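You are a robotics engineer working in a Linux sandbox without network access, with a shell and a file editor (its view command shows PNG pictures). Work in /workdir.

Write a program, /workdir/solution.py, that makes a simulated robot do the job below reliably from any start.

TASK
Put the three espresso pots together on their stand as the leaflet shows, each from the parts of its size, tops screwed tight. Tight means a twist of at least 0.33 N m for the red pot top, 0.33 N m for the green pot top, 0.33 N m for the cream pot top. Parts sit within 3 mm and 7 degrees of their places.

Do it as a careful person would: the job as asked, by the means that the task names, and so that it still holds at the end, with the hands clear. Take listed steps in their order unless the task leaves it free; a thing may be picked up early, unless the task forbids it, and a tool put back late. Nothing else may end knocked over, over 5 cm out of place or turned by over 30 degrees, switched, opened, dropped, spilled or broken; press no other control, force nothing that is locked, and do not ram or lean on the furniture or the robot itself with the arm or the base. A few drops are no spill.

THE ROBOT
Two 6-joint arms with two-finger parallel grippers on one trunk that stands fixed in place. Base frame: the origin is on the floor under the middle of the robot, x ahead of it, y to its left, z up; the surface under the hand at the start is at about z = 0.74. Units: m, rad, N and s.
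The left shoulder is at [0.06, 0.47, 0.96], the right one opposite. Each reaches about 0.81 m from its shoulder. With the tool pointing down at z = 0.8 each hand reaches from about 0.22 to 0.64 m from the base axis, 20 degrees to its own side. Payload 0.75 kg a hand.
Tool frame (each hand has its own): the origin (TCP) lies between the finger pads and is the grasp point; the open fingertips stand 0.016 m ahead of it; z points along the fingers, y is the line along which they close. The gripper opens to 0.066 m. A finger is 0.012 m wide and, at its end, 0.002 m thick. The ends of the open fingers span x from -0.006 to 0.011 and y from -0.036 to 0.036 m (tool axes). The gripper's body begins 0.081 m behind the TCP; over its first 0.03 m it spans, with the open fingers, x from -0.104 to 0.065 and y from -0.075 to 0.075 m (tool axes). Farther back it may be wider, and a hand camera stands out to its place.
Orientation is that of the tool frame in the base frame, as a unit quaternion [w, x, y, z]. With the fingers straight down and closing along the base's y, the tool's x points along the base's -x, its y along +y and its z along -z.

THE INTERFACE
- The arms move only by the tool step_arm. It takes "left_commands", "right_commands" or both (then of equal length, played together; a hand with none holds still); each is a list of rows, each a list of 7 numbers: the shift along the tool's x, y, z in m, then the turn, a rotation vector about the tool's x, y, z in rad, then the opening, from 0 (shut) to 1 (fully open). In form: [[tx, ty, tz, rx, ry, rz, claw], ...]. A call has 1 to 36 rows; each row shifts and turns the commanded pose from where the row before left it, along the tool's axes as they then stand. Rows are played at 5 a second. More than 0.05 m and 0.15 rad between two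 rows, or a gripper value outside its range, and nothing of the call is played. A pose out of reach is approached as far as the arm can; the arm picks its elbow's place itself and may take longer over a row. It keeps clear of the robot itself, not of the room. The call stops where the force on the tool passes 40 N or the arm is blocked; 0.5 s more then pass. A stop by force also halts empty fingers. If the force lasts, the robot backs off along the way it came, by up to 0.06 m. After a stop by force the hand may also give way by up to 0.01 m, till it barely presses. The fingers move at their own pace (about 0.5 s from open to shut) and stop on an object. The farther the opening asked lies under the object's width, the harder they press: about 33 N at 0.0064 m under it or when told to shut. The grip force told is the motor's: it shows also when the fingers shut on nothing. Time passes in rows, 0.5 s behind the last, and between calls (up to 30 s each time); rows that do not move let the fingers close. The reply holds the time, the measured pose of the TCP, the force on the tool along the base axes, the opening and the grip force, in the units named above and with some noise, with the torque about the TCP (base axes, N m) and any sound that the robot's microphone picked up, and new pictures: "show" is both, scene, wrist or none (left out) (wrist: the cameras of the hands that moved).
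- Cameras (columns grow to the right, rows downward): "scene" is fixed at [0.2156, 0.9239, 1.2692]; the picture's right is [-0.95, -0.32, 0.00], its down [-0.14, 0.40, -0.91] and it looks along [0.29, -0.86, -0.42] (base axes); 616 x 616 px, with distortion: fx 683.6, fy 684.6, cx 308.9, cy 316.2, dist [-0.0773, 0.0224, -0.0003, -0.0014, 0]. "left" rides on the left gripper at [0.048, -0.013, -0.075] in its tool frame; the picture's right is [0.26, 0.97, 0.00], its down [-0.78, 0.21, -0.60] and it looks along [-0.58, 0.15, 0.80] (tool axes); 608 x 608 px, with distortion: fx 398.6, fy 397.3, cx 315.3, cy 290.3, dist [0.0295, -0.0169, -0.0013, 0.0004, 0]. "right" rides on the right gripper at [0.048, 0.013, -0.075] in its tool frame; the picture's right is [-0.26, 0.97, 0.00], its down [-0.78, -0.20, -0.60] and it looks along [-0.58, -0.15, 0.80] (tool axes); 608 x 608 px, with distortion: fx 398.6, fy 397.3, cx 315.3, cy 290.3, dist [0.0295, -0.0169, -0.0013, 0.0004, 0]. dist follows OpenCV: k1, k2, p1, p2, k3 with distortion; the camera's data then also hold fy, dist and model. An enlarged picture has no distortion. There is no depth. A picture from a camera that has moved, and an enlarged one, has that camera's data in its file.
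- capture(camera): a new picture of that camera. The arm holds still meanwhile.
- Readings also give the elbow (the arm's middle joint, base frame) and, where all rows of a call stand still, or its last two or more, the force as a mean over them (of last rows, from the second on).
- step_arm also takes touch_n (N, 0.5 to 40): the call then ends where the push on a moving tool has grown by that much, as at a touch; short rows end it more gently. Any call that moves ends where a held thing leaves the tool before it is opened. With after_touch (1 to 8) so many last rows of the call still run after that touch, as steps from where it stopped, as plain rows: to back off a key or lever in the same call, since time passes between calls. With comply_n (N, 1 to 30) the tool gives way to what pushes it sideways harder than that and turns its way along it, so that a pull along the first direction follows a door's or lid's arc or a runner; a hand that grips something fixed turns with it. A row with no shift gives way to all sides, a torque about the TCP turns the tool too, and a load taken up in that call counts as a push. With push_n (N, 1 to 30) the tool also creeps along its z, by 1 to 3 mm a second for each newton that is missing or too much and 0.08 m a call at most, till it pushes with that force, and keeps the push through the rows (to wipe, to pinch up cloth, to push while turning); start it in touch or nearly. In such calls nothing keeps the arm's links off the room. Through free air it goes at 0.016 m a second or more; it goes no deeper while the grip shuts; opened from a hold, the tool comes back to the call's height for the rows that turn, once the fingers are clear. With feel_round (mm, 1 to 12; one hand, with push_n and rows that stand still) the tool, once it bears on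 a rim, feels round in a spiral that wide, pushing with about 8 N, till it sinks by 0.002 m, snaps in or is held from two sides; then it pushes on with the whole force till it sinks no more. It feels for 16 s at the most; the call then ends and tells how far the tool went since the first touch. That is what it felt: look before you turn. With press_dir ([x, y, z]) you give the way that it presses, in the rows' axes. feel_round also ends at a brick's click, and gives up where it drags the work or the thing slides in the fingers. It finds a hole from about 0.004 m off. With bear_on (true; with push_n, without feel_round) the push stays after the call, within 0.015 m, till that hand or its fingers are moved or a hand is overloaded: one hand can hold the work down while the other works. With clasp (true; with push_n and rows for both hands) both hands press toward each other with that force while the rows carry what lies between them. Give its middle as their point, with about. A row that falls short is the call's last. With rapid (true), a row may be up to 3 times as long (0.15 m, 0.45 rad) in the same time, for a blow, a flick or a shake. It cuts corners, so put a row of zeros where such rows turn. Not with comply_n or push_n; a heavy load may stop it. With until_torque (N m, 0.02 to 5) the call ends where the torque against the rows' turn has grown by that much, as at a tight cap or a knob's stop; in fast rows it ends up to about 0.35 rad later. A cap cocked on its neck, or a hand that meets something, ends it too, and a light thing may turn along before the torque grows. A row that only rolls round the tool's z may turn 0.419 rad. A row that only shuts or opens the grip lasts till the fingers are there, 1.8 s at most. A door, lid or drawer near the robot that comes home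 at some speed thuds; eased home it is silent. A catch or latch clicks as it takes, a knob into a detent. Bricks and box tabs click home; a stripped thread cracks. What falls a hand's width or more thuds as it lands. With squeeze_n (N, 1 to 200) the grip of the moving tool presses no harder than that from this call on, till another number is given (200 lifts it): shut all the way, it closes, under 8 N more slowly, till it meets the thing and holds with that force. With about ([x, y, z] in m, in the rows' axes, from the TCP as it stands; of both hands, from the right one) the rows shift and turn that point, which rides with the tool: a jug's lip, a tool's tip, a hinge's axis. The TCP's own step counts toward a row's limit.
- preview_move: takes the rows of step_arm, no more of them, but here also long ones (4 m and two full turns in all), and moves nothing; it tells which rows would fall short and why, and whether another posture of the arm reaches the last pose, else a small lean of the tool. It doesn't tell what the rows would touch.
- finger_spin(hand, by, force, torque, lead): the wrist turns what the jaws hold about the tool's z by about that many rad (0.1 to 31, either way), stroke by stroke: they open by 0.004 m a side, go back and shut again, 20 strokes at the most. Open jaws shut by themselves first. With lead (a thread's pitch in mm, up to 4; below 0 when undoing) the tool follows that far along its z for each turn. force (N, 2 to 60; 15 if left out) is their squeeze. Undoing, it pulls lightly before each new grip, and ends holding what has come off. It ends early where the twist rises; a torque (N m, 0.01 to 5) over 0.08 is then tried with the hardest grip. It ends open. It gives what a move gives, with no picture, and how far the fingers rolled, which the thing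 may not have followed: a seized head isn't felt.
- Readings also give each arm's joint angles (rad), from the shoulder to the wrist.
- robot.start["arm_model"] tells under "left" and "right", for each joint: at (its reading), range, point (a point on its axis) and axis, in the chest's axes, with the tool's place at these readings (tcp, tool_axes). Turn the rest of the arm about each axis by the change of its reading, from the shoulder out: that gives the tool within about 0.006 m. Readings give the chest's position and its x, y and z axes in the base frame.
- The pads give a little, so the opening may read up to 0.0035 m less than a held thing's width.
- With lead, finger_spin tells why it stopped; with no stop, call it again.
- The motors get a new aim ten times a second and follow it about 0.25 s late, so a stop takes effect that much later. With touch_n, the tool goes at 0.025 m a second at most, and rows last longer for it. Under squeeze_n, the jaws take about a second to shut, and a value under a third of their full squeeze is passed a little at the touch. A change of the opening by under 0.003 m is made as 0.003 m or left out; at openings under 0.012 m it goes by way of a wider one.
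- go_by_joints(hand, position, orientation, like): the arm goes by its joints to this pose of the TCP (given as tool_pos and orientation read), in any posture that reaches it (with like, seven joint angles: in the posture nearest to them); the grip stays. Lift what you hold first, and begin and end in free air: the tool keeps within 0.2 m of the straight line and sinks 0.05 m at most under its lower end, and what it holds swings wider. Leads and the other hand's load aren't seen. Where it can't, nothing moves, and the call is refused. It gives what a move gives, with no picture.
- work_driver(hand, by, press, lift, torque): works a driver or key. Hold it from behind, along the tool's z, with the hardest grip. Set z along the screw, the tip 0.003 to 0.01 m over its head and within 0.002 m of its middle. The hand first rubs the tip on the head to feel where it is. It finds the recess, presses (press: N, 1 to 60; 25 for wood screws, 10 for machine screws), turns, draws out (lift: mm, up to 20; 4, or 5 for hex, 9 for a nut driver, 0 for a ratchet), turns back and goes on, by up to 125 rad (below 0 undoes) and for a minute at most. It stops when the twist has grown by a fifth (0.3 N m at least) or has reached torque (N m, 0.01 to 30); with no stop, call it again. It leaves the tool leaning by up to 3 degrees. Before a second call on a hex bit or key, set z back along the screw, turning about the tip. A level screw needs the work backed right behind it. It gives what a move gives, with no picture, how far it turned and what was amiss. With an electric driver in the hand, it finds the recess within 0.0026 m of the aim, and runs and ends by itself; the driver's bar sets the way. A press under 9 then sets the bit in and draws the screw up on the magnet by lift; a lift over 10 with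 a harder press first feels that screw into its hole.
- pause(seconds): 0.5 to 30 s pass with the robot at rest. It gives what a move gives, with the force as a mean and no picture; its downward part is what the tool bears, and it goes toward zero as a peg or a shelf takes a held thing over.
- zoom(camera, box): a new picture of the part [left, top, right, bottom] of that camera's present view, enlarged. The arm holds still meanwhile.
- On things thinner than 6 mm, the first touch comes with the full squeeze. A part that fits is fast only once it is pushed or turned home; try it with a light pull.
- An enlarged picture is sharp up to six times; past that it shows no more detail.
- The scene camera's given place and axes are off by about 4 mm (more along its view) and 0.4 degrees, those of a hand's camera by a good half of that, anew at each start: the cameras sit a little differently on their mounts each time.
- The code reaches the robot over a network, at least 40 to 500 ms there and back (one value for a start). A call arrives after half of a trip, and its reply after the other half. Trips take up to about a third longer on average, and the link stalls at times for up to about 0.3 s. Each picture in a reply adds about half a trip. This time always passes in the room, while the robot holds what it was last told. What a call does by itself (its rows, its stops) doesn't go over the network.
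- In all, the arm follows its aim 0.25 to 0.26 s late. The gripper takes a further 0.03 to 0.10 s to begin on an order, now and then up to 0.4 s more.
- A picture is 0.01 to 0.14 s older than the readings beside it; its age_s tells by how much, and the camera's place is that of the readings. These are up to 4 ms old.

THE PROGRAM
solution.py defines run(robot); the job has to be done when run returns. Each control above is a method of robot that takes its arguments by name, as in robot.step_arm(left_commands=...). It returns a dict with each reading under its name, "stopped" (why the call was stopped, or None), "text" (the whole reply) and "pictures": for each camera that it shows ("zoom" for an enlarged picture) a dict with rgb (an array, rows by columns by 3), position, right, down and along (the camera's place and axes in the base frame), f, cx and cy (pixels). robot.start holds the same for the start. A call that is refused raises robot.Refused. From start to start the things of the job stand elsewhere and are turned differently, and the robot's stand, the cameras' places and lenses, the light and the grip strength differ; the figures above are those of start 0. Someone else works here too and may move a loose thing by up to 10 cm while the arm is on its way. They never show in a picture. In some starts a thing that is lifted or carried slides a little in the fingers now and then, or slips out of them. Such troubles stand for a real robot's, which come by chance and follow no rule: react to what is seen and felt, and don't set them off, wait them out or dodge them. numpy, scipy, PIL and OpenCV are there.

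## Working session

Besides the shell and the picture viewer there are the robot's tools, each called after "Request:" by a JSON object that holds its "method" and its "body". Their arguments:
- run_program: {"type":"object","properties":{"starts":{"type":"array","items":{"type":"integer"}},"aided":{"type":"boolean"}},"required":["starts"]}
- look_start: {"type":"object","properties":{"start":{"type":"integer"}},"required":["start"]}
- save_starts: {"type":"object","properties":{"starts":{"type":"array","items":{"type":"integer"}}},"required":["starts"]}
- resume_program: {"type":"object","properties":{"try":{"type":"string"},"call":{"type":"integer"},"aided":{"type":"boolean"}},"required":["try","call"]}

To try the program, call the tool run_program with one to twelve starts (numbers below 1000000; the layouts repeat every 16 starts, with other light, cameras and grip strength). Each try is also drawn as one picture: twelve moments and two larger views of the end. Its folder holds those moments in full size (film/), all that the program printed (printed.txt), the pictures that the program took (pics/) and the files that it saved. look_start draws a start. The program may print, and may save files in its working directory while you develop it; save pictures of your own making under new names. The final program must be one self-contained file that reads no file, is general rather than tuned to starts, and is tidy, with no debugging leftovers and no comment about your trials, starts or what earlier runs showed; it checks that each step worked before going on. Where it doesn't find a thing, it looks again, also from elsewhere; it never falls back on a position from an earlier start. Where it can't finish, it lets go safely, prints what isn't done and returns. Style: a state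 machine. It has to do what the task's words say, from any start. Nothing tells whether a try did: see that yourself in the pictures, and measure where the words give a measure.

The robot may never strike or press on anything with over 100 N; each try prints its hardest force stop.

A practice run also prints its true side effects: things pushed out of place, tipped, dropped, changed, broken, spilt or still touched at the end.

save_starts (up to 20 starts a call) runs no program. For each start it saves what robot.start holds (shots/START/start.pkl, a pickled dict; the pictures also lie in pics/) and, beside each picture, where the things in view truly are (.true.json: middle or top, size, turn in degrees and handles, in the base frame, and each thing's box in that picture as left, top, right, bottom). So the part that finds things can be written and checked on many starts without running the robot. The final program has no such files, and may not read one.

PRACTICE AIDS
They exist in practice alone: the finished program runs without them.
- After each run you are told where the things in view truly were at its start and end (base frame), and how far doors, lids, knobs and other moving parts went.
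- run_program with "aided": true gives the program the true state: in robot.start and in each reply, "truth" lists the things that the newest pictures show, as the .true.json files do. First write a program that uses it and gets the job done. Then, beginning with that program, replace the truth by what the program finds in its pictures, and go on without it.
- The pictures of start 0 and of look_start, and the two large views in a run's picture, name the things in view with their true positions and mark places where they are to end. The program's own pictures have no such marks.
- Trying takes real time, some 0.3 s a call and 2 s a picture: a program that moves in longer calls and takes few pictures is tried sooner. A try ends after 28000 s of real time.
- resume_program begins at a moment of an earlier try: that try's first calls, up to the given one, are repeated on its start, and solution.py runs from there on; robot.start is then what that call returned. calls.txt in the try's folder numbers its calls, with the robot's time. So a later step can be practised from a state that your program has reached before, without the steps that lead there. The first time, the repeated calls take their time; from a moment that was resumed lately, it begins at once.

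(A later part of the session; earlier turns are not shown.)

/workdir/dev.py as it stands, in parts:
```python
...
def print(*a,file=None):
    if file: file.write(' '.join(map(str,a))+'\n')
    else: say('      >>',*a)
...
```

```bash
cd /workdir; cat src/45_search*; cat dev.py
```

```text
# ---------------------------------------------------------------- searching the table

class Plan:
    """A view redrawn as seen from straight above, where every level circle is a circle again.

    Its clutter tells how much there is round each point of edges that run in all directions.
    """

    SIZE, STEP = 512, 1.25 * MM
    WAVES = 2 * np.pi * (np.fft.fftfreq(SIZE, STEP)[None] + 1j * np.fft.fftfreq(SIZE, STEP)[:, None])
    WAVE_NUMBERS = np.linspace(0, np.abs(WAVES).max(), 2000)
    WAVE_INDEX = np.searchsorted(WAVE_NUMBERS, np.abs(WAVES[:, :SIZE // 2 + 1]) * 0.9999)

    def __init__(self, view, middle=None):
        self.eye = view.eye
        if middle is None:
            middle = view.eye + view.pose[:3, 2] * 0.85 * (TABLE - view.eye[2]) / view.pose[2, 2]
        self.corner = np.array(middle[:2]) - self.STEP * self.SIZE / 2
        x, y = np.meshgrid(*(self.corner[:, None] + self.STEP * np.arange(self.SIZE)))
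        pixels = view.project(np.stack([x, y, 0 * x + TABLE], -1))
        picture = view.sample(pixels)
        self.shown = cv2.erode(view.shows(pixels).astype(np.uint8), np.ones((5, 5)))
        slope = cv2.Sobel(picture, -1, 1, 0) + 1j * cv2.Sobel(picture, -1, 0, 1)
        field = (slope ** 2).mean(2) * self.shown
        contrast = np.sqrt(np.abs(field)) + 1e-6
        faint = 4 * np.median(contrast[self.shown > 0]) + 8 if self.shown.any() else 1
        edges = (field / contrast ** 2 * np.tanh(contrast / faint)).astype(np.complex64)
        blur = np.exp(-0.5 * (0.8 * MM * np.abs(self.WAVES)) ** 2 - 2j * np.angle(self.WAVES))
        self.spectrum = fft.rfft2(-fft.ifft2(fft.fft2(edges) * blur).real.astype(np.float32))
        total, real, imaginary = (cv2.GaussianBlur(layer.copy(), (0, 0), 11 * MM / self.STEP)
                                  for layer in (np.abs(edges), edges.real, edges.imag))
        self.clutter = total - np.hypot(real, imaginary)

    def onto(self, area, picture, height):
        """A picture in this plan's pixels, carried over to the area's grid for things at a height."""
        gain = (self.eye[2] - TABLE) / (self.eye[2] - height)
        start = (self.eye[:2] + (area.corner - self.eye[:2]) * gain - self.corner) / self.STEP
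        matrix = np.c_[np.eye(2) * gain * area.STEP / self.STEP, start]
        return cv2.warpAffine(picture, matrix, area.size, flags=cv2.INTER_LINEAR | cv2.WARP_INVERSE_MAP)

    def circles(self, area, radius, height):
        """How well a level circle is seen round each point of the area, from 0 to 1."""
        radius = radius * (self.eye[2] - TABLE) / (self.eye[2] - height)
        ring = special.jv(2, self.WAVE_NUMBERS * radius).astype(np.float32)[self.WAVE_INDEX]
        return self.onto(area, fft.irfft2(self.spectrum * ring), height)


class Area:
    """A grid on a part of the table."""

    STEP = 1.5 * MM

    def __init__(self, low, high):
        self.corner = np.array(low[:2], float)
        self.size = tuple(((high[:2] - self.corner) / self.STEP).astype(int).tolist())

    def clear(self, score, parts):
        """Wipes out the score where these parts are."""
        for part in parts:
            place = (apply(part.pose, part.middle)[:2] - self.corner) / self.STEP
            cv2.circle(score, place.astype(int).tolist(), int((part.shape.radius + 8 * MM) / self.STEP), 0, -1)
        return score

    def peaks(self, score, count, apart=15 * MM):
        """The places of the highest peaks, each with its index into the score."""
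        width = 2 * int(apart / self.STEP) + 1
        rows, columns = np.nonzero((score == cv2.dilate(score, np.ones((width, width)))) & (score > 0.02))
        order = np.argsort(-score[rows, columns])[:count]
        return [(self.corner + self.STEP * np.array([c, r]), (r, c)) for r, c in zip(rows[order], columns[order])]


def find_stand(view, middle):
    """The fit of the stand, searched by its three rings round a point of the table; None if it isn't seen."""
    plan, area = Plan(view, middle), Area(middle - 0.3, middle + 0.3)
    rings = [sum(plan.circles(area, ring.radius - inset, TABLE + Stand.DECK + Ring.TOP - MM) for inset in (0, Ring.WALL))
             for ring in Stand.RINGS]
    rings = [cv2.GaussianBlur(np.maximum(ring, 0) ** 0.5, (0, 0), 1.0) for ring in rings]
    yaws = np.arange(0, 360, 2) * DEG
    best, best_yaw = np.zeros((2,) + rings[0].shape, np.float32)
    for yaw in yaws:
        seats = Stand.SEATS[:, :2] @ turn(Z, yaw)[:2, :2].T / area.STEP
        score = sum(cv2.warpAffine(ring, np.c_[np.eye(2), -seat], area.size) for ring, seat in zip(rings, seats))
        best_yaw[score > best] = yaw
        best = np.maximum(best, score)
    fits = [Fit(Stand(), shift(*place, TABLE) @ turn(Z, best_yaw[index]), [0.01, 0.01, 0.003, 0.005, 0.005, 0.05], [view],
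                np.array([6, 5, 4, 3, 3]) * MM) for place, index in area.peaks(best, 4, 5 * MM)]
    return max((fit for fit in fits if fit.support > 0.3), key=lambda fit: fit.support, default=None)


def best_views(part, pose, views, count):
    """The views that show most of the part, from the nearest."""
    points = apply(pose, part.shape.rings[:60:5, :3])
    shown = [view.shows(view.project(points)).mean() for view in views]
    worth = [share ** 2 * view.scale(pose[:3, 3]) * unit(view.eye - pose[:3, 3])[2] for share, view in zip(shown, views)]
    return [views[k] for k in np.argsort(worth)[::-1][:count] if shown[k] > 0.25]


def spun(part, pose, view, reach, hiders=()):
    """The pose slid, and turned about the part's axis, to where the view shows the part best."""
    spins = np.arange(-2, 2) * np.pi / 20 if part.shape.faceted[1] else [0]
    return max((slid(part.shape, pose @ turn(Z, spin), [view], reach, hiders) for spin in spins), key=lambda s: s[1])[0]


def loose_fit(part, poses, view, reach, hiders):
    """The best fit of a part within reach of any of these poses."""
    return surest(Fit(part.shape, spun(part, pose, view, reach, hiders), [0.005, 0.005, 0.004, 0.08, 0.08, 0.3], [view],
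                      FINE, hiders) for pose in poses)


def toppled_finds(part, middle, view, reach, hiders=(), turns=36):
    """Poses and merits, the best first, of a part that lies on the table where the view shows a point."""
    finds, ray = [], middle - view.eye
    for resting in part.restings():
        place = view.eye + ray * (TABLE + apply(resting, part.middle)[Z] - view.eye[Z]) / ray[Z]
        poses = shift(*place[:2], TABLE + MM) @ turn(Z, np.arange(turns) * 2 * np.pi / turns) @ resting
        finds += [slid(part.shape, pose, [view], reach, hiders) for pose in poses]
    finds = [(pose, merit * (1 + part.likeness(part.colours(pose, view)))) for pose, merit in finds]
    return sorted(finds, key=lambda find: -find[1])


def toppled_fit(part, middle, view, hiders):
    """The best fit of a part that lies on its side round a point."""
    poses = [pose for reach in (8, 14, 24) for pose, _ in toppled_finds(part, middle, view, reach * MM, hiders)[:12]]
    fit = loose_fit(part, poses, view, 4 * MM, hiders)
    for _ in range(2):
        pivot = shift(*apply(fit.pose, part.middle))
        closer = 0.03 * (view.eye - pivot[:3, 3])
        moves = [turn(axis, angle) for axis in (X, Y, Z) for angle in (-0.09, 0.09)] + [shift(*closer), shift(*-closer)]
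        fit = surest([fit, loose_fit(part, pivot @ np.array(moves) @ inverse(pivot) @ fit.pose, view, 4 * MM, hiders)])
    return fit


def judged(part, pose, views, hiders=(), reach=7 * MM):
    """The part's pose near this one, and by how much the views bear it out more than a find needs."""
    views = best_views(part, pose, views, 3)
    fits = [Fit(part.shape, spun(part, pose, view, reach, hiders), [0.006, 0.006, 0.004, 0.08, 0.08, 0.3], [view],
                np.array([4, 3, 2, 1.5]) * MM, hiders) for view in views]
    if not fits:
        return pose, -1.0
    likeness = part.likeness([colour for fit, view in zip(fits, views) for colour in part.colours(fit.pose, view)])
    hits = np.array([fit.support * (fit.count + 10) for fit in fits])
    support = hits.sum() / (sum(fit.count for fit in fits) + 10 * len(fits))
    return fits[hits.argmax()].pose, support * likeness - part.LEAST - 0.07 * lying(pose)


def leant(part, pose, angle=12 * DEG):
    """The pose tipped each way about the part's rim, as when it stands on the edge of a board."""
    pivots = pose @ shift(z=part.shape.rims[0][1] * MM) @ turn(Z, np.arange(6) * np.pi / 3)
    return pivots @ turn(Y, angle) @ inverse(pivots) @ pose


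def near(parts, pose, distance=0.12):
    return [part for part in parts if length(part.pose[:2, 3] - pose[:2, 3]) < distance]


class Search:
    """A search for parts in some views of an area."""

    def __init__(self, views, area):
        self.views, self.area, self.plans = views, area, [Plan(view) for view in views]

    def pooled(self, scores, height):
        shown = sum(plan.onto(self.area, plan.shown, height) for plan in self.plans)
        return np.sqrt(sum(np.maximum(score, 0) ** 2 for score in scores) / (1 + shown))

    def judge(self, part, poses, known):
        return sorted((judged(part, pose, self.views, near(known, pose)) for pose in poses), key=lambda find: -find[1])

    def standing(self, part, known):
        """Finds at the places where the part's rims seem to show."""
        rims = [(radius * MM * (0.97 if part.shape.is_faceted(z * MM) else 1), z * MM) for radius, z, *_ in part.shape.rims[:2]]
        levels = TABLE + np.array(part.LIFTS) * MM
        scores = np.array([self.pooled((sum(plan.circles(self.area, radius, level + z) for radius, z in rims)
                                        for plan in self.plans), level + rims[0][1]) for level in levels])
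        finds = self.judge(part, [shift(*place, levels[scores[:, row, column].argmax()]) for place, (row, column)
                                  in self.area.peaks(self.area.clear(scores.max(0), known), 16)], known)
        doubtful = [pose for pose, merit in finds[:2] if part.shape.faceted[1] and -0.15 < merit and finds[0][1] < 0.25]
        return finds + [find for pose in doubtful for find in self.judge(part, leant(part, pose), known)]

    def toppled(self, part, known):
        """Finds of the part, not upright, at the places where something is unaccounted for."""
        level, leads = TABLE + 20 * MM, []
        score = self.area.clear(self.pooled((plan.onto(self.area, plan.clutter, level) for plan in self.plans), level), known)
        for place, _ in self.area.peaks(score, 16, 20 * MM) if part.TOPPLED else ():
            views = best_views(part, shift(*place, TABLE), self.views, 2)
            firsts = [toppled_finds(part, np.r_[place, level], view, 20 * MM, turns=24)[0] for view in views]
            leads += [(merit, apply(pose, part.middle), view) for (pose, merit), view in zip(firsts, views)]
        leads = sorted(leads, key=lambda lead: -lead[0])[:10]
        return self.judge(part, [toppled_fit(part, middle, view, near(known, shift(*middle))).pose for _, middle, view in leads], known)

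    def find(self, wanted, known):
        """Gives a pose to each wanted part that is seen, the surest first. Returns the others."""
        wanted, known = list(wanted), list(known)
        for method in (self.standing, self.toppled):
            finds = [(merit, part, pose) for part in wanted for pose, merit in method(part, known)]
            for merit, part, pose in sorted(finds, key=lambda find: -find[0]):
                if merit > 0 and part in wanted and not any(part.clashes(pose, other) for other in known):
                    part.pose = part.oriented(part.levelled(pose), best_views(part, pose, self.views, 3))
                    wanted.remove(part)
                    known.append(part)
        return wanted


def find_leaflet(views, stand):
    """The leaflet's pose behind the stand; None if it isn't seen."""
    poses = shift(0.71, stand[1, 3], TABLE) @ turn(Z, np.arange(-20, 21, 4) * DEG)
    start = max((slid(Leaflet(), pose, views, 0.13) for pose in poses), key=lambda s: s[1])[0]
    fit = Fit(Leaflet(), start, [0.02, 0.02, 0.002, 0.005, 0.005, 0.1], views, np.array([10, 7, 5, 3, 2]) * MM)
    return fit.pose if fit.support > 0.5 else None


def redness(view, points):
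    """How red the view is at those of the points that it shows."""
    pixels = view.project(points)
    colours = view.sample(pixels)[view.shows(pixels)] + 1
    return np.log(colours[:, 0] / colours[:, 1])


def bare_spots(views):
    """Places on the bare table, which is greener than the boards on it; the easiest to reach first."""
    places = np.array(sorted(itertools.product(np.arange(0.31, 0.66, 0.02), np.arange(-0.5, 0.51, 0.02), [TABLE]),
                             key=lambda place: abs(place[Y]) + 0.5 * abs(place[X] - 0.4)))
    limits = {hand: 0.08 + np.percentile(np.hstack([redness(view, places) for view in views if view.hand is hand]), 15)
              for hand in {view.hand for view in views}}
    patch = np.vstack([ring_edge(radius * MM, 0, count=radius)[:, :3] for radius in (6, 14, 22, 30, 38, 46)])
    found = []
    for place in places:
        steepest = sorted(views, key=lambda view: length(view.eye[:2] - place[:2]))[:6]
        greens = [redness(view, place + patch) < limits[view.hand] for view in steepest]
        shares = [green.mean() for green in greens if len(green) > 0.9 * len(patch)]
        found += [shift(*place)] if shares and min(shares) > 0.97 else []
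    return found


# ---------------------------------------------------------------- close looks

def examined(part, view, hiders=()):
    """The best fit of a loose part round where it is thought to be."""
    if lying(part.pose):
        return toppled_fit(part, apply(part.pose, part.middle), view, hiders)
    fit = loose_fit(part, [shift(z=rise * MM) @ part.pose for rise in (0, -5, 5, 10)], view, 14 * MM, hiders)
    if fit.support < 0.7:
        fit = surest([fit, loose_fit(part, leant(part, part.levelled(fit.pose)), view, 14 * MM, hiders)])
    return fit


def held_fit(part, view, tool):
    """The best fit of a part in the fingers, where it may have slid or swung."""
    def best(poses, reaches):
        return max((Fit(part.held_shape, pose, part.PLAY, [view], reaches, axes=tool[:3, :3]) for pose in poses),
                   key=lambda fit: fit.support)

    pads = tool @ shift(*Fingers.TIP) @ shift(z=-part.bite)
    fit = max(best([part.pose], FINE[2:]), best([part.pose], np.r_[3 * MM, FINE]), key=lambda fit: fit.support)
    if fit.support < part.LEAST + 0.1:
        moves = [shift(x * MM, 0, z * MM) @ turn(Y, swing * DEG)
                 for x, z, swing in itertools.product((-4, 0, 4), (0, 4), (-24, -12, 0, 12, 24))]
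        other = best(pads @ np.array(moves) @ inverse(pads) @ part.pose, FINE)
        fit = other if other.support > fit.support + 0.05 else fit
    return fit


def seat_fit(seat, view, hiders, reach=4 * MM):
    """The fit of something that stands firm and level, and is known to a few millimetres."""
    starts = seat.pose, slid(seat.shape, seat.pose, [view], reach, hiders)[0]
    return max((Fit(seat.shape, seat.pose, [0.005, 0.005, 0.0005, 0.002, 0.002, 0.05], [view], FINE[1:], hiders, start)
                for start in starts), key=lambda fit: fit.support)


def flat_fit(part, view, hiders):
    """The fit of a part that is known to a few millimetres, in a view too flat to tell its distance."""
    ray = unit(apply(part.pose, part.middle) - view.eye)
    across = unit(np.cross(ray, [0, 0, 1]))
    axes = np.c_[across, np.cross(ray, across), ray]
    return surest(Fit(part.shape, part.pose, [0.003, 0.003, 0.001, 0.02, 0.02, 0.02], [view], FINE, hiders, start, axes)
                  for start in (part.pose, slid(part.shape, part.pose, [view], 5 * MM, hiders, axes)[0]))


def placed_fit(part, view, hiders):
    """The fit of a part that was just put in its place: level, unless it clearly rides on an edge."""
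    level = seat_fit(Body(part.shape, spun(part, part.pose, view, 3 * MM, hiders)), view, hiders)
    starts = [level.pose] + [spun(part, pose, view, (4 + lift / 2) * MM, hiders) for lift, tilt in part.ASKEW
                             for pose in leant(part, shift(z=lift * MM) @ part.pose, tilt * DEG)]
    free = surest(Fit(part.shape, start, [0.004, 0.004, 0.002, 0.06, 0.06, 0.2], [view], FINE[1:], hiders) for start in starts)
    return level if level.support > 0.88 * free.support else free


import json as _json, pickle as _pickle, time as _time, traceback as _tb
np.set_printoptions(precision=4, suppress=True, linewidth=200)
SZ={'small':0,'medium':1,'large':2,'red':0,'green':1,'cream':2}
class Rec:
    """dev wrapper: logs calls and saves pictures under the call number"""
    def __init__(s, robot, n=0):
        s.robot=robot; s.n=n; s.start=robot.start; s.Refused=robot.Refused; s.log=open('log.jsonl','w'); s.truth={}
        s.note(robot.start)
    def note(s,r):
        for t in r.get('truth',[]) or []:
            w=t['name'].split()
            s.truth[(w[-1],SZ.get(w[0]))]=dict(t,n=s.n)
    def __getattr__(s,name):
        def call(**kw):
            s.n+=1
            r=getattr(s.robot,name)(**kw); s.note(r)
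            d={k:v for k,v in r.items() if k not in('pictures','text','chest axes','chest position')}
            d.update(n=s.n,call=name,kw={k:(len(v) if 'commands' in k else v) for k,v in kw.items()})
            extra=[l for l in r.get('text','').split('\n') if l and not l.startswith(('left','right','chest','time'))]
            if name not in('capture','zoom') and extra: d['text']=extra
            s.log.write(_json.dumps(d,default=str)+'\n'); s.log.flush()
            return r
        return call
def dump(name,obj): _pickle.dump(obj,open(name+'.pkl','wb'))
def savepic(robot,pic,name,**extra):
    d=dict(pic,**extra); d['rgb']=cv2.imencode('.png',pic['rgb'][...,::-1],[cv2.IMWRITE_PNG_COMPRESSION,1])[1].tobytes()
    dump('p%04d_%s'%(robot.n,name),d)
def mm(v): return np.round(np.asarray(v)*1e3,1).tolist()
def say(*a):
    with open('dev.txt','a') as f: print(*a,file=f)
def print(*a,file=None):
    if file: file.write(' '.join(map(str,a))+'\n')
    else: say('      >>',*a)
_send=Arm.send
def _logged(self,aims,**o):
    q0=self.q.copy()
    try: return _send(self,aims,**o)
    finally:
        with open('lag.jsonl','a') as f: f.write(_json.dumps([self.robot.n,self.side,len(aims),q0.tolist(),self.q.tolist(),self.aim.tolist(),0,self.rising.tolist(),self.opening])+'\n')
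Arm.send=_logged
_view_of=Hand.view_of
def _saved(self,p):
    v=_view_of(self,p); v.n=self.robot.n
    if p is not self.lens: savepic(self.robot,p,self.side,side=self.side,q=self.q,opening=self.opening,pose=v.pose,tool=self.pose())
    return v
Hand.view_of=_saved
class _P(_pickle.Pickler):
    def persistent_id(s,o):
        if isinstance(o,Rec): return 'robot'
        if isinstance(o,type) and globals().get(o.__name__) is o: return 'cls:'+o.__name__ if o.__module__==Job.__module__ or o in(Transfer,Strokes) else None
        if isinstance(o,np.ndarray) and o.shape==(608,608,3): return 'blank'
def checkpoint(robot,state,name=''):
    _P(open('ck%04d%s.pkl'%(robot.n,name),'wb')).dump((robot.n,robot.truth,state))
def restore(robot,path):
    class U(_pickle.Unpickler):
        def persistent_load(s,i): return robot if i=='robot' else np.zeros((608,608,3),np.uint8) if i=='blank' else globals()[i[4:]]
    robot.n,robot.truth,state=U(open('/workdir/runs/'+path,'rb')).load(); return state
def scenezoom(robot,at,r,name='scene'):
    p=robot.scene; v=View(p,camera_pose(p)); half=int(np.clip(r*v.scale(np.array(at)),51,300)); c,w=np.clip(v.project(np.array(at)),half,v.size-half).astype(int).tolist()
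    Z_=robot.zoom(camera='scene',box=[c-half,w-half,c+half,w+half])['pictures']['zoom']
    cv2.imwrite('z%04d_%s.png'%(robot.n,name),Z_['rgb'][...,::-1])
_inch=Arm.inch
def _inch2(self,step,point,scale):
    a=apply(self.pose(),point); q=self.aim.copy(); _inch(self,step,point,scale)
    with open('inch.txt','a') as f: print(self.robot.n,'want',mm(step[:3]),'got',mm(apply(self.pose(),point)-a),'dq',mm(self.aim-q),self.reply[self.side+'_force'],file=f)
Arm.inch=_inch2
_settle=Arm.settle
def _settle2(self,pose,point=(0,0,0),**k):
    n=self.robot.n; ok=_settle(self,pose,point,**k)
    if k.get('tries')==14: say('      settled',n,self.robot.n,ok,mm(-self.miss(pose,point)[:3]))
    elif not ok and k.get('tries')!=2: say('      unsettled',n,self.robot.n,mm(self.miss(pose,point)))
    return ok
Arm.settle=_settle2
_sink=Arm.sink
def _sink2(self,pose,point,**k):
    n=self.robot.n; left=_sink(self,pose,point,**k); say('      sink',n,self.robot.n,mm(-self.miss(pose,point)[:3]),'q',np.round(self.q,2)); return left
Arm.sink=_sink2
def _fitlog(name):
    f0=globals()[name]
    def f(part,view,*a):
        before=part.pose.copy(); fit=f0(part,view,*a); nm=getattr(part,'name','ring')
        if nm=='ring' and not isinstance(part.shape,Ring): return fit
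        say('     ',name,getattr(view,'n',0),nm,'n%d sup %.2f'%(fit.count,fit.support),mm(between(before,fit.pose)[:3]),'tilt %.1f'%(tilt_of(fit.pose)/DEG))
        with open('fits.pkl','ab') as o: _pickle.dump((getattr(view,'n',0),name,nm,before,fit.pose,fit.support,[(x.local) for x in fit.outlines]),o)
        return fit
    globals()[name]=f
for _n in('flat_fit','examined','held_fit','seat_fit','placed_fit'): _fitlog(_n)
def _true_offset(robot,job,part):
    T=robot.truth; k=(type(part).__name__.lower(),part.size)
    if k not in T: return ''
    t=T[k]; seat=job.room.seat_of(part)
    if part.RESTS_ON:
        u=T.get((part.RESTS_ON.__name__.lower(),part.size))
        if u is None: return ''
        ref=np.array(u['centre'])+[0,0,seat.shape.height/2+part.level]
    else:
        u=T['stand',None]; ref=apply(shift(*u['centre'][:2],TABLE)@turn(Z,u['yaw']*DEG),Stand.SEATS[part.size])
    return 'TRUE %s tilt %s yaw %s (%d)'%(mm(np.array(t['centre'])-[0,0,part.shape.height/2]-ref),t.get('tilt'),t.get('yaw'),t['n']-robot.n)
RESUME=None; STOP_AT=None; HOOK=None; FZ=[]
_follow=Arm.follow
def _follow2(self,*a,**k):
    _follow(self,*a,**k)
    if k.get('push'): Job.fz='%d/%d/%d'%(k['push'],self.reply[self.side+'_force'][2],self.force)
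Arm.follow=_follow2; Job.fz=0
def run(robot):
    robot=Rec(robot); robot.scene=robot.start['pictures'].get('scene')
    job=restore(robot,RESUME) if RESUME else Job(robot)
    if HOOK and HOOK(job): return
    last=None
    while job.state:
        state,t0=job.state,_time.process_time()
        if state!='stroke' or last!='stroke': checkpoint(robot,job,'_'+state)
        if STOP_AT and STOP_AT(job): break
        if state in('approach','enter'):
            w=job.way; say(robot.n,'==',state,job.part.name,*(('%s cost %.2f final %s pitch %.2f'%(w.hand.side,w.cost,w.final,np.arccos(-w.grasp[2,2])),'at',mm(job.part.pose[:3,3])) if state=='approach' else ()))
        elif state not in('choose','stroke'): say(robot.n,' ',state)
        try: job.step()
        except Exception: _tb.print_exc(); say(_tb.format_exc()); break
        last=state; dt=_time.process_time()-t0
        if dt>8: say('      cpu %.0f s'%dt)
        if job.state in('recover','locate'): say('      !!',job.state,job.hand.reply.get('stopped'),'open',mm(job.hand.opening))
        if state=='take' and job.hand.load: say('      open',mm(job.hand.opening),'of',mm(job.part.width))
        if state=='enter': say('      way',job.way.hand.side,np.round([job.way.cost,job.way.lean,job.way.half],2),'span',mm(job.span),'of',mm(job.part.span),'q',np.round(job.hand.q,2))
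        if state=='stroke': t=robot.truth.get(('boiler',job.part.size),{}); FZ.append('%s:%.0f:%s,%s'%(job.fz,job.part.drift*1e3,int(t.get('yaw',0)),t.get('tilt')))
        if state=='stroke' and job.state!='stroke': say('      fz',*FZ); FZ.clear()
        if state=='stroke' and job.state!='stroke': say('      twists',job.part.twists,'turned %.1f'%job.part.turned)
        if state in('verify','leave') and job.part.pose is not None: say('      offset',mm((job.part.pose-job.room.place_of(job.part))[:3,3]),job.state,job.part.placed,job.part.tight,_true_offset(robot,job,job.part))
        if state=='survey': say('      missing',[p.name for p in job.room.parts.values() if p.pose is None],'bare',len(job.room.bare))
    checkpoint(robot,job,'_end')
```

```bash
cd /workdir; cat runs/048_start57/dev.txt | cut -c1-260 | head -220
```

```text
0   calibrate
36   survey
      cpu 69 s
      missing [] bare 56
77 == approach small boiler left cost 0.09 final True pitch 0.25 at [565.3, 255.4, 748.0]
      examined 79 small boiler n210 sup 0.50 [-0.5, -0.3, 0.2] tilt 0.7
79   take
      open 44.9 of 45.3
92   carry
      held_fit 94 small boiler n185 sup 0.50 [-0.5, 0.7, 0.7] tilt 1.1
      seat_fit 95 ring n71 sup 0.69 [-0.6, 0.6, -0.4] tilt 0.0
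95   lower
      held_fit 97 small boiler n185 sup 0.50 [-0.0, 0.1, 0.1] tilt 0.3
      settled 97 111 False [-1.6, -0.6, -6.1]
      sink 111 116 [1.2, -0.3, 2.0] q [-0.65  0.77  1.26  0.06  0.84 -0.02]
118   verify
      placed_fit 120 small boiler n211 sup 0.47 [1.5, -0.1, 0.7] tilt 0.0
      offset [1.5, -0.1, -0.0] choose True True TRUE [0.3, 1.0, 0.0] tilt 0 yaw 109.0 (0)
120 == approach medium boiler left cost 0.65 final True pitch 0.65 at [683.2, 300.7, 748.0]
      examined 122 medium boiler n213 sup 0.54 [-1.6, 1.1, 1.6] tilt 0.6
122   take
      open 53.4 of 53.3
127   carry
      held_fit 129 medium boiler n157 sup 0.55 [1.3, -1.0, -0.3] tilt 0.6
      seat_fit 130 ring n29 sup 0.65 [1.4, 0.2, 0.1] tilt 0.0
130   lower
      held_fit 132 medium boiler n156 sup 0.55 [0.2, -0.0, -0.0] tilt 0.4
      settled 132 146 False [-0.0, 0.2, -5.3]
      sink 146 150 [1.6, -1.4, 6.0] q [-0.79  0.88  1.11 -0.15  0.49  0.31]
152   verify
      placed_fit 154 medium boiler n214 sup 0.52 [0.1, 0.0, 3.4] tilt 3.1
      >> The medium boiler does not sit well.
      offset [0.1, 0.0, 3.4] choose False True TRUE [0.3, 0.3, 2.0] tilt 3 yaw -36.0 (0)
154 == approach medium boiler right cost 0.54 final True pitch 0.65 at [520.2, -12.7, 755.5]
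      examined 157 medium boiler n213 sup 0.60 [-0.1, -1.3, -0.3] tilt 3.4
157   align
      flat_fit 159 medium boiler n212 sup 0.40 [2.1, -2.6, -0.2] tilt 2.0
159   take
      open 53.6 of 53.3
165   carry
      held_fit 167 medium boiler n156 sup 0.37 [0.1, -0.3, -1.1] tilt 0.4
      seat_fit 168 ring n32 sup 0.71 [-0.7, -0.7, 0.0] tilt 0.0
168   lower
      held_fit 170 medium boiler n156 sup 0.38 [1.3, 0.5, -0.9] tilt 0.6
      settled 170 171 True [-0.4, -0.2, -0.4]
      sink 171 177 [1.5, 0.4, 4.6] q [ 0.82  0.83  1.21 -0.24  0.45  0.35]
179   verify
      placed_fit 181 medium boiler n212 sup 0.41 [1.8, -0.7, 3.1] tilt 4.3
      >> The medium boiler does not sit well.
      offset [1.8, -0.7, 3.1] choose False True TRUE [0.3, 0.3, 2.0] tilt 4 yaw -55.0 (0)
181 == approach medium boiler right cost 0.68 final True pitch 0.60 at [521.2, -14.1, 755.2]
      examined 183 medium boiler n212 sup 0.53 [-0.6, -1.6, 0.3] tilt 4.0
183   take
      open 53.0 of 53.3
189   carry
      held_fit 191 medium boiler n154 sup 0.39 [0.4, 0.8, -2.5] tilt 0.7
      seat_fit 192 ring n32 sup 0.75 [-0.7, -0.3, -0.0] tilt 0.0
192   lower
      held_fit 194 medium boiler n157 sup 0.50 [1.8, 2.5, -1.3] tilt 0.4
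      settled 194 197 True [0.2, 0.3, -2.3]
      sink 197 202 [1.2, 0.7, 0.7] q [ 0.75  0.82  1.24  0.26  0.44 -0.41]
204   verify
      placed_fit 206 medium boiler n213 sup 0.45 [0.9, 0.2, 0.5] tilt 0.0
      offset [1.0, 0.2, -0.0] choose True True TRUE [1.3, 0.3, 0.0] tilt 0 yaw -52.0 (0)
206 == approach large boiler left cost 1.26 final True pitch 0.75 at [397.9, 99.7, 741.2]
      examined 209 large boiler n212 sup 0.49 [-0.9, -0.4, -1.8] tilt 0.6
209   take
      open 61.4 of 61.3
214   carry
      held_fit 216 large boiler n141 sup 0.57 [-0.2, 0.5, -0.2] tilt 1.6
      seat_fit 217 ring n18 sup 0.64 [0.0, 0.4, -0.0] tilt 0.0
217   lower
      held_fit 219 large boiler n142 sup 0.58 [0.2, 0.1, -0.0] tilt 0.4
      settled 219 219 True [0.1, -0.3, 1.8]
      sink 219 225 [1.4, -0.0, 1.5] q [-0.65  0.97  0.98  0.09  0.41 -0.04]
227   verify
      placed_fit 229 large boiler n180 sup 0.51 [0.8, 0.6, 0.1] tilt 0.9
      offset [1.7, 0.0, -0.0] choose True True TRUE [-0.1, 1.2, 0.0] tilt 0 yaw 127.0 (0)
229 == approach small basket right cost 4.14 final False pitch 0.80 at [676.2, -112.9, 738.5]
      examined 232 small basket n192 sup 0.22 [13.9, 33.5, 8.4] tilt 9.0
      >> The small basket is not where it was.
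      !! locate None open 57.5
232   locate
      cpu 40 s
      >> No hand can take the small basket where it is seen.
      !! locate None open 66.0
238   locate
      cpu 39 s
      >> No hand can take the small basket where it is seen.
      !! locate None open 66.0
245   locate
      cpu 36 s
252 == approach medium basket right cost 0.96 final True pitch 0.80 at [728.2, -297.8, 738.7]
      examined 254 medium basket n191 sup 0.67 [-2.7, 0.2, 2.2] tilt 0.6
254   take
      open 51.0 of 51.8
263   carry
      held_fit 265 medium basket n166 sup 0.71 [1.3, 0.3, 0.2] tilt 0.3
      seat_fit 266 medium boiler n131 sup 0.52 [0.2, 0.7, 0.1] tilt 0.0
266   lower
      held_fit 268 medium basket n167 sup 0.62 [0.4, 0.1, -0.1] tilt 0.3
      settled 268 271 True [-0.2, 0.1, -0.7]
273   verify
      placed_fit 275 medium basket n108 sup 0.78 [0.7, 0.1, -0.7] tilt 0.0
      offset [0.7, 0.1, -0.0] choose True True TRUE [0.0, 0.0, -0.5] tilt 0 yaw 60.0 (0)
275 == approach large basket right cost 4.31 final False pitch 0.85 at [753.1, -483.6, 738.6]
      examined 277 large basket n166 sup 0.65 [-2.4, 1.8, 1.7] tilt 0.7
277   take
      open 58.1 of 59.8
285   carry
      held_fit 287 large basket n134 sup 0.71 [0.3, 0.2, 0.4] tilt 0.9
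287   lower
      held_fit 289 large basket n134 sup 0.75 [-0.1, 0.0, 0.0] tilt 0.6
      settled 289 290 True [-0.2, -0.1, -1.9]
      sink 290 291 [0.3, -0.1, -1.1] q [ 1.2   0.84  1.34 -1.01  0.9   1.79]
293 == approach large basket left cost 1.10 final True pitch 0.80 at [390.0, 0.0, 740.0]
      examined 296 large basket n164 sup 0.62 [2.2, 0.5, -0.2] tilt 0.6
296   take
      open 58.1 of 59.8
306   carry
      held_fit 308 large basket n147 sup 0.68 [-0.5, 0.6, 0.9] tilt 0.6
      seat_fit 309 large boiler n118 sup 0.48 [-0.2, 0.3, -0.3] tilt 0.0
309   lower
      held_fit 311 large basket n146 sup 0.60 [1.0, -0.4, -0.2] tilt 0.3
      settled 311 315 True [-0.3, 0.2, -1.7]
317   verify
      placed_fit 319 large basket n104 sup 0.80 [1.5, -0.4, 0.2] tilt 0.0
      offset [1.5, -0.4, -0.0] choose True True TRUE [1.0, 0.0, -0.5] tilt 0 yaw -44.0 (0)
      >> No hand can take the small basket where it is seen.
      !! locate None open 66.0
319   locate
      cpu 33 s
      >> No hand can take the small basket where it is seen.
      !! locate None open 66.0
326   locate
      cpu 36 s
      >> No hand can take the small basket where it is seen.
      !! locate None open 66.0
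333   locate
      cpu 34 s
      >> No hand can take the small basket where it is seen.
      !! locate None open 66.0
340   locate
      cpu 31 s
      >> No hand can take the small basket where it is seen.
      !! locate None open 66.0
347   locate
      cpu 33 s
      >> No hand can take the small basket where it is seen.
      !! locate None open 66.0
354   locate
      cpu 34 s
361 == approach medium gasket right cost 0.53 final True pitch 0.60 at [502.5, -353.7, 753.5]
      examined 364 medium gasket n120 sup 0.77 [-2.0, -1.4, 0.7] tilt 0.2
364   take
      unsettled 366 371 [-1.5, -0.1, -0.9, 11.7, -3.3, 4.1]
      open 3.2 of 4.5
373   carry
      held_fit 375 medium gasket n101 sup 0.76 [-2.3, -3.0, 1.1] tilt 3.4
      seat_fit 376 medium basket n115 sup 0.72 [0.1, -0.0, -0.2] tilt 0.0
376   lower
      held_fit 378 medium gasket n102 sup 0.77 [-0.1, -0.1, -0.1] tilt 0.7
      settled 378 392 False [0.0, 0.1, -2.0]
394   verify
      placed_fit 396 medium gasket n120 sup 0.71 [-0.2, -0.4, 0.1] tilt 0.0
      offset [-0.2, -0.4, -0.0] choose True True TRUE [0.0, 0.0, 0.7] tilt 0 yaw -136.0 (0)
396 == approach large gasket right cost 3.13 final False pitch 0.25 at [503.2, -178.9, 754.1]
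      examined 398 large gasket n120 sup 0.83 [-0.2, 0.4, 0.8] tilt 0.1
398   take
      open 3.7 of 4.5
402   carry
      held_fit 404 large gasket n96 sup 0.76 [-0.2, 0.2, 1.5] tilt 4.2
404   lower
      held_fit 406 large gasket n95 sup 0.79 [-0.1, 0.0, 0.2] tilt 0.2
      settled 406 409 True [0.1, 0.1, 0.5]
      sink 409 413 [0.5, 0.5, 1.3] q [ 1.    0.92  1.14  0.05  0.87 -0.04]
415 == approach large gasket left cost 1.24 final True pitch 0.75 at [390.0, 0.0, 740.0]
      examined 418 large gasket n120 sup 0.70 [0.1, 1.8, 0.1] tilt 0.4
418   take
      unsettled 421 426 [-0.1, 1.0, -1.1, 3.6, -13.9, 8.9]
      open 3.2 of 4.5
429   carry
      held_fit 431 large gasket n146 sup 0.40 [-1.1, 0.9, 0.8] tilt 0.2
      seat_fit 432 large basket n113 sup 0.75 [-1.0, 0.2, -0.1] tilt 0.0
432   lower
      held_fit 434 large gasket n151 sup 0.62 [-2.3, 1.6, -0.5] tilt 1.4
      settled 434 435 True [0.3, 0.2, 0.5]
437   verify
      placed_fit 439 large gasket n120 sup 0.50 [2.1, -0.4, 1.7] tilt 1.7
      offset [2.1, -0.3, -0.0] choose True True TRUE [1.0, 0.0, 1.7] tilt 3 yaw -107.0 (0)
439 == approach medium disc right cost 0.59 final True pitch 0.60 at [423.2, -177.7, 754.5]
      examined 442 medium disc n60 sup 0.85 [-0.3, -1.0, -0.6] tilt 0.2
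442   take
      open 51.9 of 53.0
450   carry
      held_fit 452 medium disc n46 sup 0.78 [-0.2, -0.2, 0.3] tilt 0.6
      seat_fit 453 medium basket n66 sup 0.64 [-0.0, -0.2, -0.3] tilt 0.0
453   lower
      held_fit 455 medium disc n46 sup 0.80 [-0.0, -0.0, -0.0] tilt 0.1
      settled 455 458 True [0.1, -0.1, 0.4]
460   verify
      placed_fit 462 medium disc n60 sup 0.75 [0.9, -0.3, 1.0] tilt 0.0
      offset [0.9, -0.3, -0.0] choose True True TRUE [1.0, 0.0, 1.0] tilt 0 yaw -36.0 (0)
462 == approach large disc right cost 3.33 final False pitch 0.00 at [423.1, -264.9, 754.7]
      examined 464 large disc n60 sup 0.85 [-0.9, -1.2, 0.4] tilt 0.1
464   take
      open 59.8 of 61.0
471   carry
      held_fit 473 large disc n50 sup 0.77 [-0.4, -0.3, -0.7] tilt 0.5
473   lower
      held_fit 475 large disc n50 sup 0.77 [-0.1, 0.0, 0.1] tilt 0.2
      settled 475 476 True [0.2, 0.3, -1.0]
      sink 476 480 [1.0, 0.7, 1.3] q [0.87 0.85 1.28 0.01 0.99 0.22]
482 == approach large disc left cost 1.51 final True pitch 0.75 at [390.0, -80.0, 740.0]
      examined 485 large disc n60 sup 0.85 [1.4, 1.2, 0.2] tilt 0.1
485   take
      unsettled 489 494 [-1.1, 1.1, -2.7, -3.7, -8.0, 14.7]
      open 59.2 of 61.0
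496   carry
      held_fit 498 large disc n50 sup 0.81 [0.6, 0.0, 0.7] tilt 0.8
```

```bash
cd /workdir; cat runs/048_start57/dev.txt | cut -c1-400 | tail -n +221; cat th.py; python3 th.py 048_start57 0 260 "small basket" | head -30
```

```text
      seat_fit 499 large basket n86 sup 0.71 [0.6, 0.0, -0.0] tilt 0.0
499   lower
      held_fit 501 large disc n50 sup 0.79 [0.0, -0.0, 0.0] tilt 0.6
      settled 501 504 True [0.0, -0.1, -0.1]
506   verify
      placed_fit 508 large disc n51 sup 0.74 [0.1, -0.0, 1.1] tilt 0.0
      offset [0.1, -0.0, -0.0] choose True True TRUE [1.0, 0.0, 1.0] tilt 0 yaw -64.0 (0)
508 == approach medium top left cost 1.05 final True pitch 0.61 at [429.6, 242.8, 747.0]
508   sight
      seat_fit 510 medium boiler n70 sup 0.47 [1.2, 0.0, 0.2] tilt 0.0
510 == approach medium top left cost 1.05 final True pitch 0.61 at [429.6, 242.8, 747.0]
      examined 512 medium top n168 sup 0.78 [0.3, 0.0, 1.2] tilt 0.1
512   take
      open 4.1 of 2.6
518   carry
      held_fit 520 medium top n114 sup 0.73 [2.0, 1.1, 0.8] tilt 2.8
520   lower
      held_fit 522 medium top n115 sup 0.74 [0.1, -0.0, 0.0] tilt 0.0
      settled 522 526 True [0.3, 0.2, -1.8]
      sink 526 534 [0.9, -0.6, 2.8] q [-0.81  0.82  1.   -0.19  0.78  0.64]
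536   verify
      placed_fit 538 medium top n153 sup 0.83 [-0.6, -0.1, 1.0] tilt 0.1
      offset [-0.7, -0.1, -0.0] choose True False 
538 == enter medium top
      examined 541 medium top n173 sup 0.76 [-0.4, -1.5, 0.0] tilt 0.1
      way right [0.46 0.75 0.42] span 41.8 of 44.1 q [ 0.67  0.77  1.15  0.67  0.62 -1.  ]
      fz 14/16/20:1:-53,0 14/15/20:1:-54,0 14/14/19:2:-54,0 14/16/19:2:-54,0 14/15/18:2:-54,0 14/15/20:2:-54,0 14/16/22:3:-54,0 14/16/20:2:-55,0 14/16/21:2:-54,0 14/15/20:2:-54,0 17/18/22:3:-54,0 20/20/25:3:-54,0 23/23/27:4:-53,0 23/23/27:4:-53,0 23/24/32:4:-53,0 23/23/29:5:-96,0 23/23/30:5:-143,0 26/27/35:6:170,0 26/27/34:7:123,0 26/26/35:7:75,0
      twists [0.23, 0.29, 0.25, 0.26, 0.23, 0.17, 0.2, 0.21, 0.23, 0.18, 0.18, 0.21, 0.23, 0.17, 0.48, 0.46, 0.48, 0.64, 0.46, 0.77] turned 16.8
694   leave
      examined 698 medium top n148 sup 0.82 [-3.9, 1.1, 0.3] tilt 0.2
      offset [-5.2, -0.7, -4.7] choose True True 
698 == approach large top left cost 1.69 final True pitch 0.81 at [668.5, 474.3, 748.6]
698   sight
      seat_fit 701 large boiler n50 sup 0.47 [-1.3, -0.9, 0.1] tilt 0.1
701 == approach large top left cost 1.69 final True pitch 0.81 at [668.5, 474.3, 748.6]
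      examined 703 large top n144 sup 0.82 [-0.0, 0.9, 0.5] tilt 0.4
703   align
      flat_fit 705 large top n151 sup 0.72 [-0.4, 0.6, -0.6] tilt 0.3
705   take
      open 4.9 of 2.6
716   carry
      held_fit 718 large top n66 sup 0.66 [0.5, 1.0, 1.8] tilt 3.6
718   lower
      held_fit 720 large top n67 sup 0.66 [0.0, 0.1, -0.0] tilt 0.2
      settled 720 728 True [-0.2, -0.5, -0.4]
      sink 728 736 [0.8, -1.3, 2.4] q [-0.66  0.87  0.96 -0.18  0.56  0.45]
738   verify
      placed_fit 740 large top n157 sup 0.82 [0.8, -0.7, 1.5] tilt 0.1
      offset [0.7, -0.6, -0.0] choose True False 
740 == enter large top
      examined 742 large top n130 sup 0.88 [-0.7, -0.5, 1.2] tilt 0.1
      way left [1.23 0.85 0.42] span 53.5 of 52.1 q [-0.75  0.95  0.81  0.68  0.7  -0.87]
      fz 14/7/16:2:125,0 14/7/18:3:124,0 14/7/20:3:124,0 14/8/21:4:124,0 14/9/21:4:124,0 14/9/16:4:124,0 14/8/24:4:123,0 14/8/24:4:123,0 14/8/23:4:121,0 14/9/23:3:120,0 17/12/22:3:119,0 20/13/22:4:121,0 23/16/21:4:121,0 23/18/28:5:120,0 23/17/29:5:120,0 23/18/25:5:87,0 23/18/27:5:39,0
      twists [0.2, 0.25, 0.21, 0.21, 0.2, 0.18, 0.18, 0.21, 0.24, 0.21, 0.24, 0.2, 0.2, 0.22, 0.22, 0.63, 0.69] turned 14.3
873   leave
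      examined 877 large top n93 sup 0.87 [-0.6, 2.5, -0.1] tilt 0.1
      offset [-0.8, 1.2, -3.9] choose True True 
877 == approach medium lid right cost 0.64 final True pitch 0.70 at [580.0, -473.7, 740.8]
      examined 880 medium lid n130 sup 0.57 [-1.5, 0.6, -2.0] tilt 0.3
880   take
      open 13.8 of 15.0
885   carry
      held_fit 887 medium lid n80 sup 0.44 [-0.0, 0.5, 0.0] tilt 0.4
      seat_fit 888 medium top n84 sup 0.76 [-0.7, -0.2, -0.2] tilt 0.0
888   lower
      held_fit 890 medium lid n79 sup 0.47 [-0.0, -0.0, 0.0] tilt 0.8
      settled 890 904 False [1.4, 0.1, -4.5]
      sink 904 908 [-0.5, -0.9, 1.7] q [ 0.81  0.71  1.13 -0.09  0.66  0.17]
910   verify
      placed_fit 912 medium lid n134 sup 0.55 [0.2, -0.9, 0.3] tilt 0.0
      offset [0.2, -0.9, -0.0] choose True True 
912 == approach large lid right cost 3.10 final False pitch 0.25 at [584.9, -266.9, 747.9]
      examined 914 large lid n127 sup 0.70 [-1.3, -0.2, 0.8] tilt 0.3
914   take
      open 13.6 of 15.0
925   carry
      held_fit 927 large lid n80 sup 0.73 [-0.2, 0.2, -0.6] tilt 1.0
927   lower
      held_fit 929 large lid n80 sup 0.73 [-0.0, 0.0, -0.0] tilt 0.4
      settled 929 930 True [-0.4, 0.0, -0.8]
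      sink 930 934 [0.4, 2.2, 0.9] q [ 0.97  0.85  1.21 -0.    0.79 -0.01]
936 == approach large lid left cost 1.21 final True pitch 0.85 at [390.0, 0.0, 740.0]
      examined 939 large lid n132 sup 0.77 [0.7, 3.4, 0.7] tilt 0.3
939   align
      flat_fit 941 large lid n118 sup 0.52 [-1.4, -0.4, -0.9] tilt 0.2
941   take
      open 13.8 of 15.0
949   carry
      held_fit 951 large lid n84 sup 0.60 [0.8, -0.6, 0.9] tilt 1.7
      seat_fit 952 large top n39 sup 0.70 [-0.7, -0.4, 0.1] tilt 0.0
952   lower
      held_fit 954 large lid n82 sup 0.60 [0.0, 0.0, -0.0] tilt 0.9
      settled 954 959 True [-0.2, 0.3, -0.1]
      sink 959 965 [0.8, 0.1, 1.7] q [-0.62  0.81  0.98 -0.13  0.52  0.25]
967   verify
      placed_fit 969 large lid n119 sup 0.39 [1.0, 0.4, -0.1] tilt 0.0
      examined 969 large lid n104 sup 0.35 [6.7, -7.1, -5.9] tilt 11.4
      >> The large lid is not seen in its place.
      offset [0.0, 0.0, 0.0] verify False True 
969   verify
      placed_fit 971 large lid n109 sup 0.43 [1.2, 0.4, -0.1] tilt 0.0
      offset [1.2, 0.4, -0.0] choose True True 
971   finish
      >> Not done: the small basket is not in its place.
      >> Not done: the small gasket is not in its place.
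      >> Not done: the small disc is not in its place.
      >> Not done: the small top is not in its place.
      >> Not done: the small lid is not in its place.
"""th.py RUN name-part... : history of true poses (only changes)"""
import sys,json,glob,numpy as np
run=glob.glob('runs/%s'%sys.argv[1])[0]; last={}
lo=int(sys.argv[2]); hi=int(sys.argv[3])
for l in open(run+'/log.jsonl'):
    d=json.loads(l)
    for t in d.get('truth') or []:
        nm=t['name']
        if not any(a in nm for a in sys.argv[4:]): continue
        if 'centre' not in t: continue
        c=np.array(t['centre']); k=np.r_[c*1e3,t.get('tilt',0) or 0]
        if nm not in last or np.abs(k-last[nm][0]).max()>1.6:
            if lo<=d['n']<=hi: print(d['n'],nm,np.round(c*1e3).astype(int).tolist(),'tilt',t.get('tilt'),'yaw',t.get('yaw'),'(last seen %s)'%(last[nm][1] if nm in last else '-'))
            last[nm]=[k,d['n']]
        last[nm][1]=d['n']
```

```bash
cd /workdir; cat runs/048_start57/printed.txt | tail -20; ls runs/048_start57 | head -20; ls runs/048_start57/film; cat fo.py
```

```text
calls.txt
ck0000_calibrate.pkl
ck0036_survey.pkl
ck0077_approach.pkl
ck0077_choose.pkl
ck0079_take.pkl
ck0092_carry.pkl
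ck0095_lower.pkl
ck0118_verify.pkl
ck0120_approach.pkl
ck0120_choose.pkl
ck0122_take.pkl
ck0127_carry.pkl
ck0130_lower.pkl
ck0152_verify.pkl
ck0154_approach.pkl
ck0154_choose.pkl
ck0157_align.pkl
ck0159_take.pkl
ck0165_carry.pkl
00_0s.png
01_58s.png
02_99s.png
03_159s.png
04_252s.png
05_443s.png
06_648s.png
07_914s.png
08_1129s.png
09_1390s.png
10_1626s.png
11_1972s.png
"""fo.py RUN n n n ... : pictures with the logged fits drawn in"""
from dv import *
def fits(run):
    out=[]
    with open(run+'/fits.pkl','rb') as f:
        while True:
            try: out.append(pickle.load(f))
            except EOFError: return out
def viewof(run,n):
    p=loadpic(glob.glob(run+'/p%04d_*.pkl'%n)[0]); v=View(p,p['pose']); v.cover([apply(p['tool'],h) for h in Fingers(p['opening']).hulls()]); v.tool=p['tool']; v.q=p['q']; v.side=p['side']; v.opening=p['opening']; return v
def runof(a): return glob.glob('runs/%s*'%a)[0] if not os.path.isdir('runs/'+a) else 'runs/'+a
def overlay(run,n,F):
    v=viewof(run,n); im=v.rgb.copy()
    for (m,kind,nm,before,pose,sup,loc) in F:
        if m==n and len(loc[0]):
            for u in v.project(apply(pose,loc[0])): cv2.circle(im,(int(u[0]*16),int(u[1]*16)),22,(255,0,255) if kind=='seat_fit' else (0,90,255),-1,cv2.LINE_AA,4)
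    return im
if __name__=='__main__':
    ims=[];lab=[]
    for a in sys.argv[1:]:
        if '_' in a: run=runof(a); F=fits(run); continue
        ims.append(overlay(run,int(a),F)); lab.append(run[5:]+' '+a)
    n=len(ims); c=2 if n<=2 else 3 if n<=6 else 4 if n<=12 else 5
    sheet(ims,c,min(608,1500//c),labels=lab)
```

```bash
cd /workdir; python3 th.py 048_start57 0 400 basket | head -30; ls runs/048_start57 | grep -v '^ck\|^p0'; python3 - <<'E'
import json
for l in open('runs/048_start57/log.jsonl'):
    d=json.loads(l)
    if d.get('stopped'): print(d['n'],d['stopped'])
E
python3 fo.py 048_start57 232 235 237 154 969 971
```

```text
1 small coffee basket [679, -105, 763] tilt 0 yaw -106.0 (last seen -)
1 medium coffee basket [732, -290, 767] tilt 0 yaw 46.0 (last seen -)
1 large coffee basket [759, -474, 771] tilt 0 yaw -140.0 (last seen -)
231 small coffee basket [719, -65, 756] tilt 58 yaw -89.0 (last seen 230)
232 small coffee basket [745, -38, 754] tilt 65 yaw -82.0 (last seen 231)
233 small coffee basket [746, -38, 754] tilt 63 yaw -84.0 (last seen 232)
262 medium coffee basket [733, -292, 767] tilt 1 yaw 45.0 (last seen 261)
263 medium coffee basket [734, -292, 791] tilt 1 yaw 45.0 (last seen 262)
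264 medium coffee basket [472, 18, 863] tilt 1 yaw 64.0 (last seen 263)
267 medium coffee basket [522, -7, 809] tilt 0 yaw 64.0 (last seen 266)
269 medium coffee basket [524, -7, 808] tilt 1 yaw 64.0 (last seen 268)
270 medium coffee basket [522, -6, 806] tilt 0 yaw 64.0 (last seen 269)
272 medium coffee basket [523, -7, 787] tilt 0 yaw 60.0 (last seen 271)
285 large coffee basket [760, -472, 794] tilt 0 yaw -140.0 (last seen 284)
286 large coffee basket [393, 7, 856] tilt 1 yaw -122.0 (last seen 285)
288 large coffee basket [394, 9, 781] tilt 1 yaw -122.0 (last seen 287)
290 large coffee basket [394, 6, 774] tilt 1 yaw -121.0 (last seen 289)
291 large coffee basket [394, 6, 771] tilt 1 yaw -122.0 (last seen 290)
306 large coffee basket [393, 6, 792] tilt 0 yaw -122.0 (last seen 305)
307 large coffee basket [581, 37, 875] tilt 0 yaw -43.0 (last seen 306)
310 large coffee basket [631, 62, 812] tilt 0 yaw -43.0 (last seen 309)
312 large coffee basket [631, 62, 808] tilt 0 yaw -43.0 (last seen 311)
316 large coffee basket [631, 62, 791] tilt 0 yaw -44.0 (last seen 315)
calls.txt
dev.txt
film
film.png
fits.pkl
inch.txt
lag.jsonl
log.jsonl
pics
printed.txt
solution.py
427 stopped in row 1 (left hand): the force on the tool passed its limit at 40 N (the readings are from after the stop); the commanded pose is now the measured oneTraceback (most recent call last):
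  File "/workdir/fo.py", line 22, in <module>
    ims.append(overlay(run,int(a),F)); lab.append(run[5:]+' '+a)
               ~~~~~~~^^^^^^^^^^^^^^
  File "/workdir/fo.py", line 13, in overlay
    v=viewof(run,n); im=v.rgb.copy()
  File "/workdir/fo.py", line 10, in viewof
    p=loadpic(glob.glob(run+'/p%04d_*.pkl'%n)[0]); v=View(p,p['pose']); v.cover([apply(p['tool'],h) for h in Fingers(p['opening']).hulls()]); v.tool=p['tool']; v.q=p['q']; v.side=p['side']; v.opening=p['opening']; return v
              ~~~~~~~~~~~~~~~~~~~~~~~~~~~~~~~^^^
IndexError: list index out of range
```

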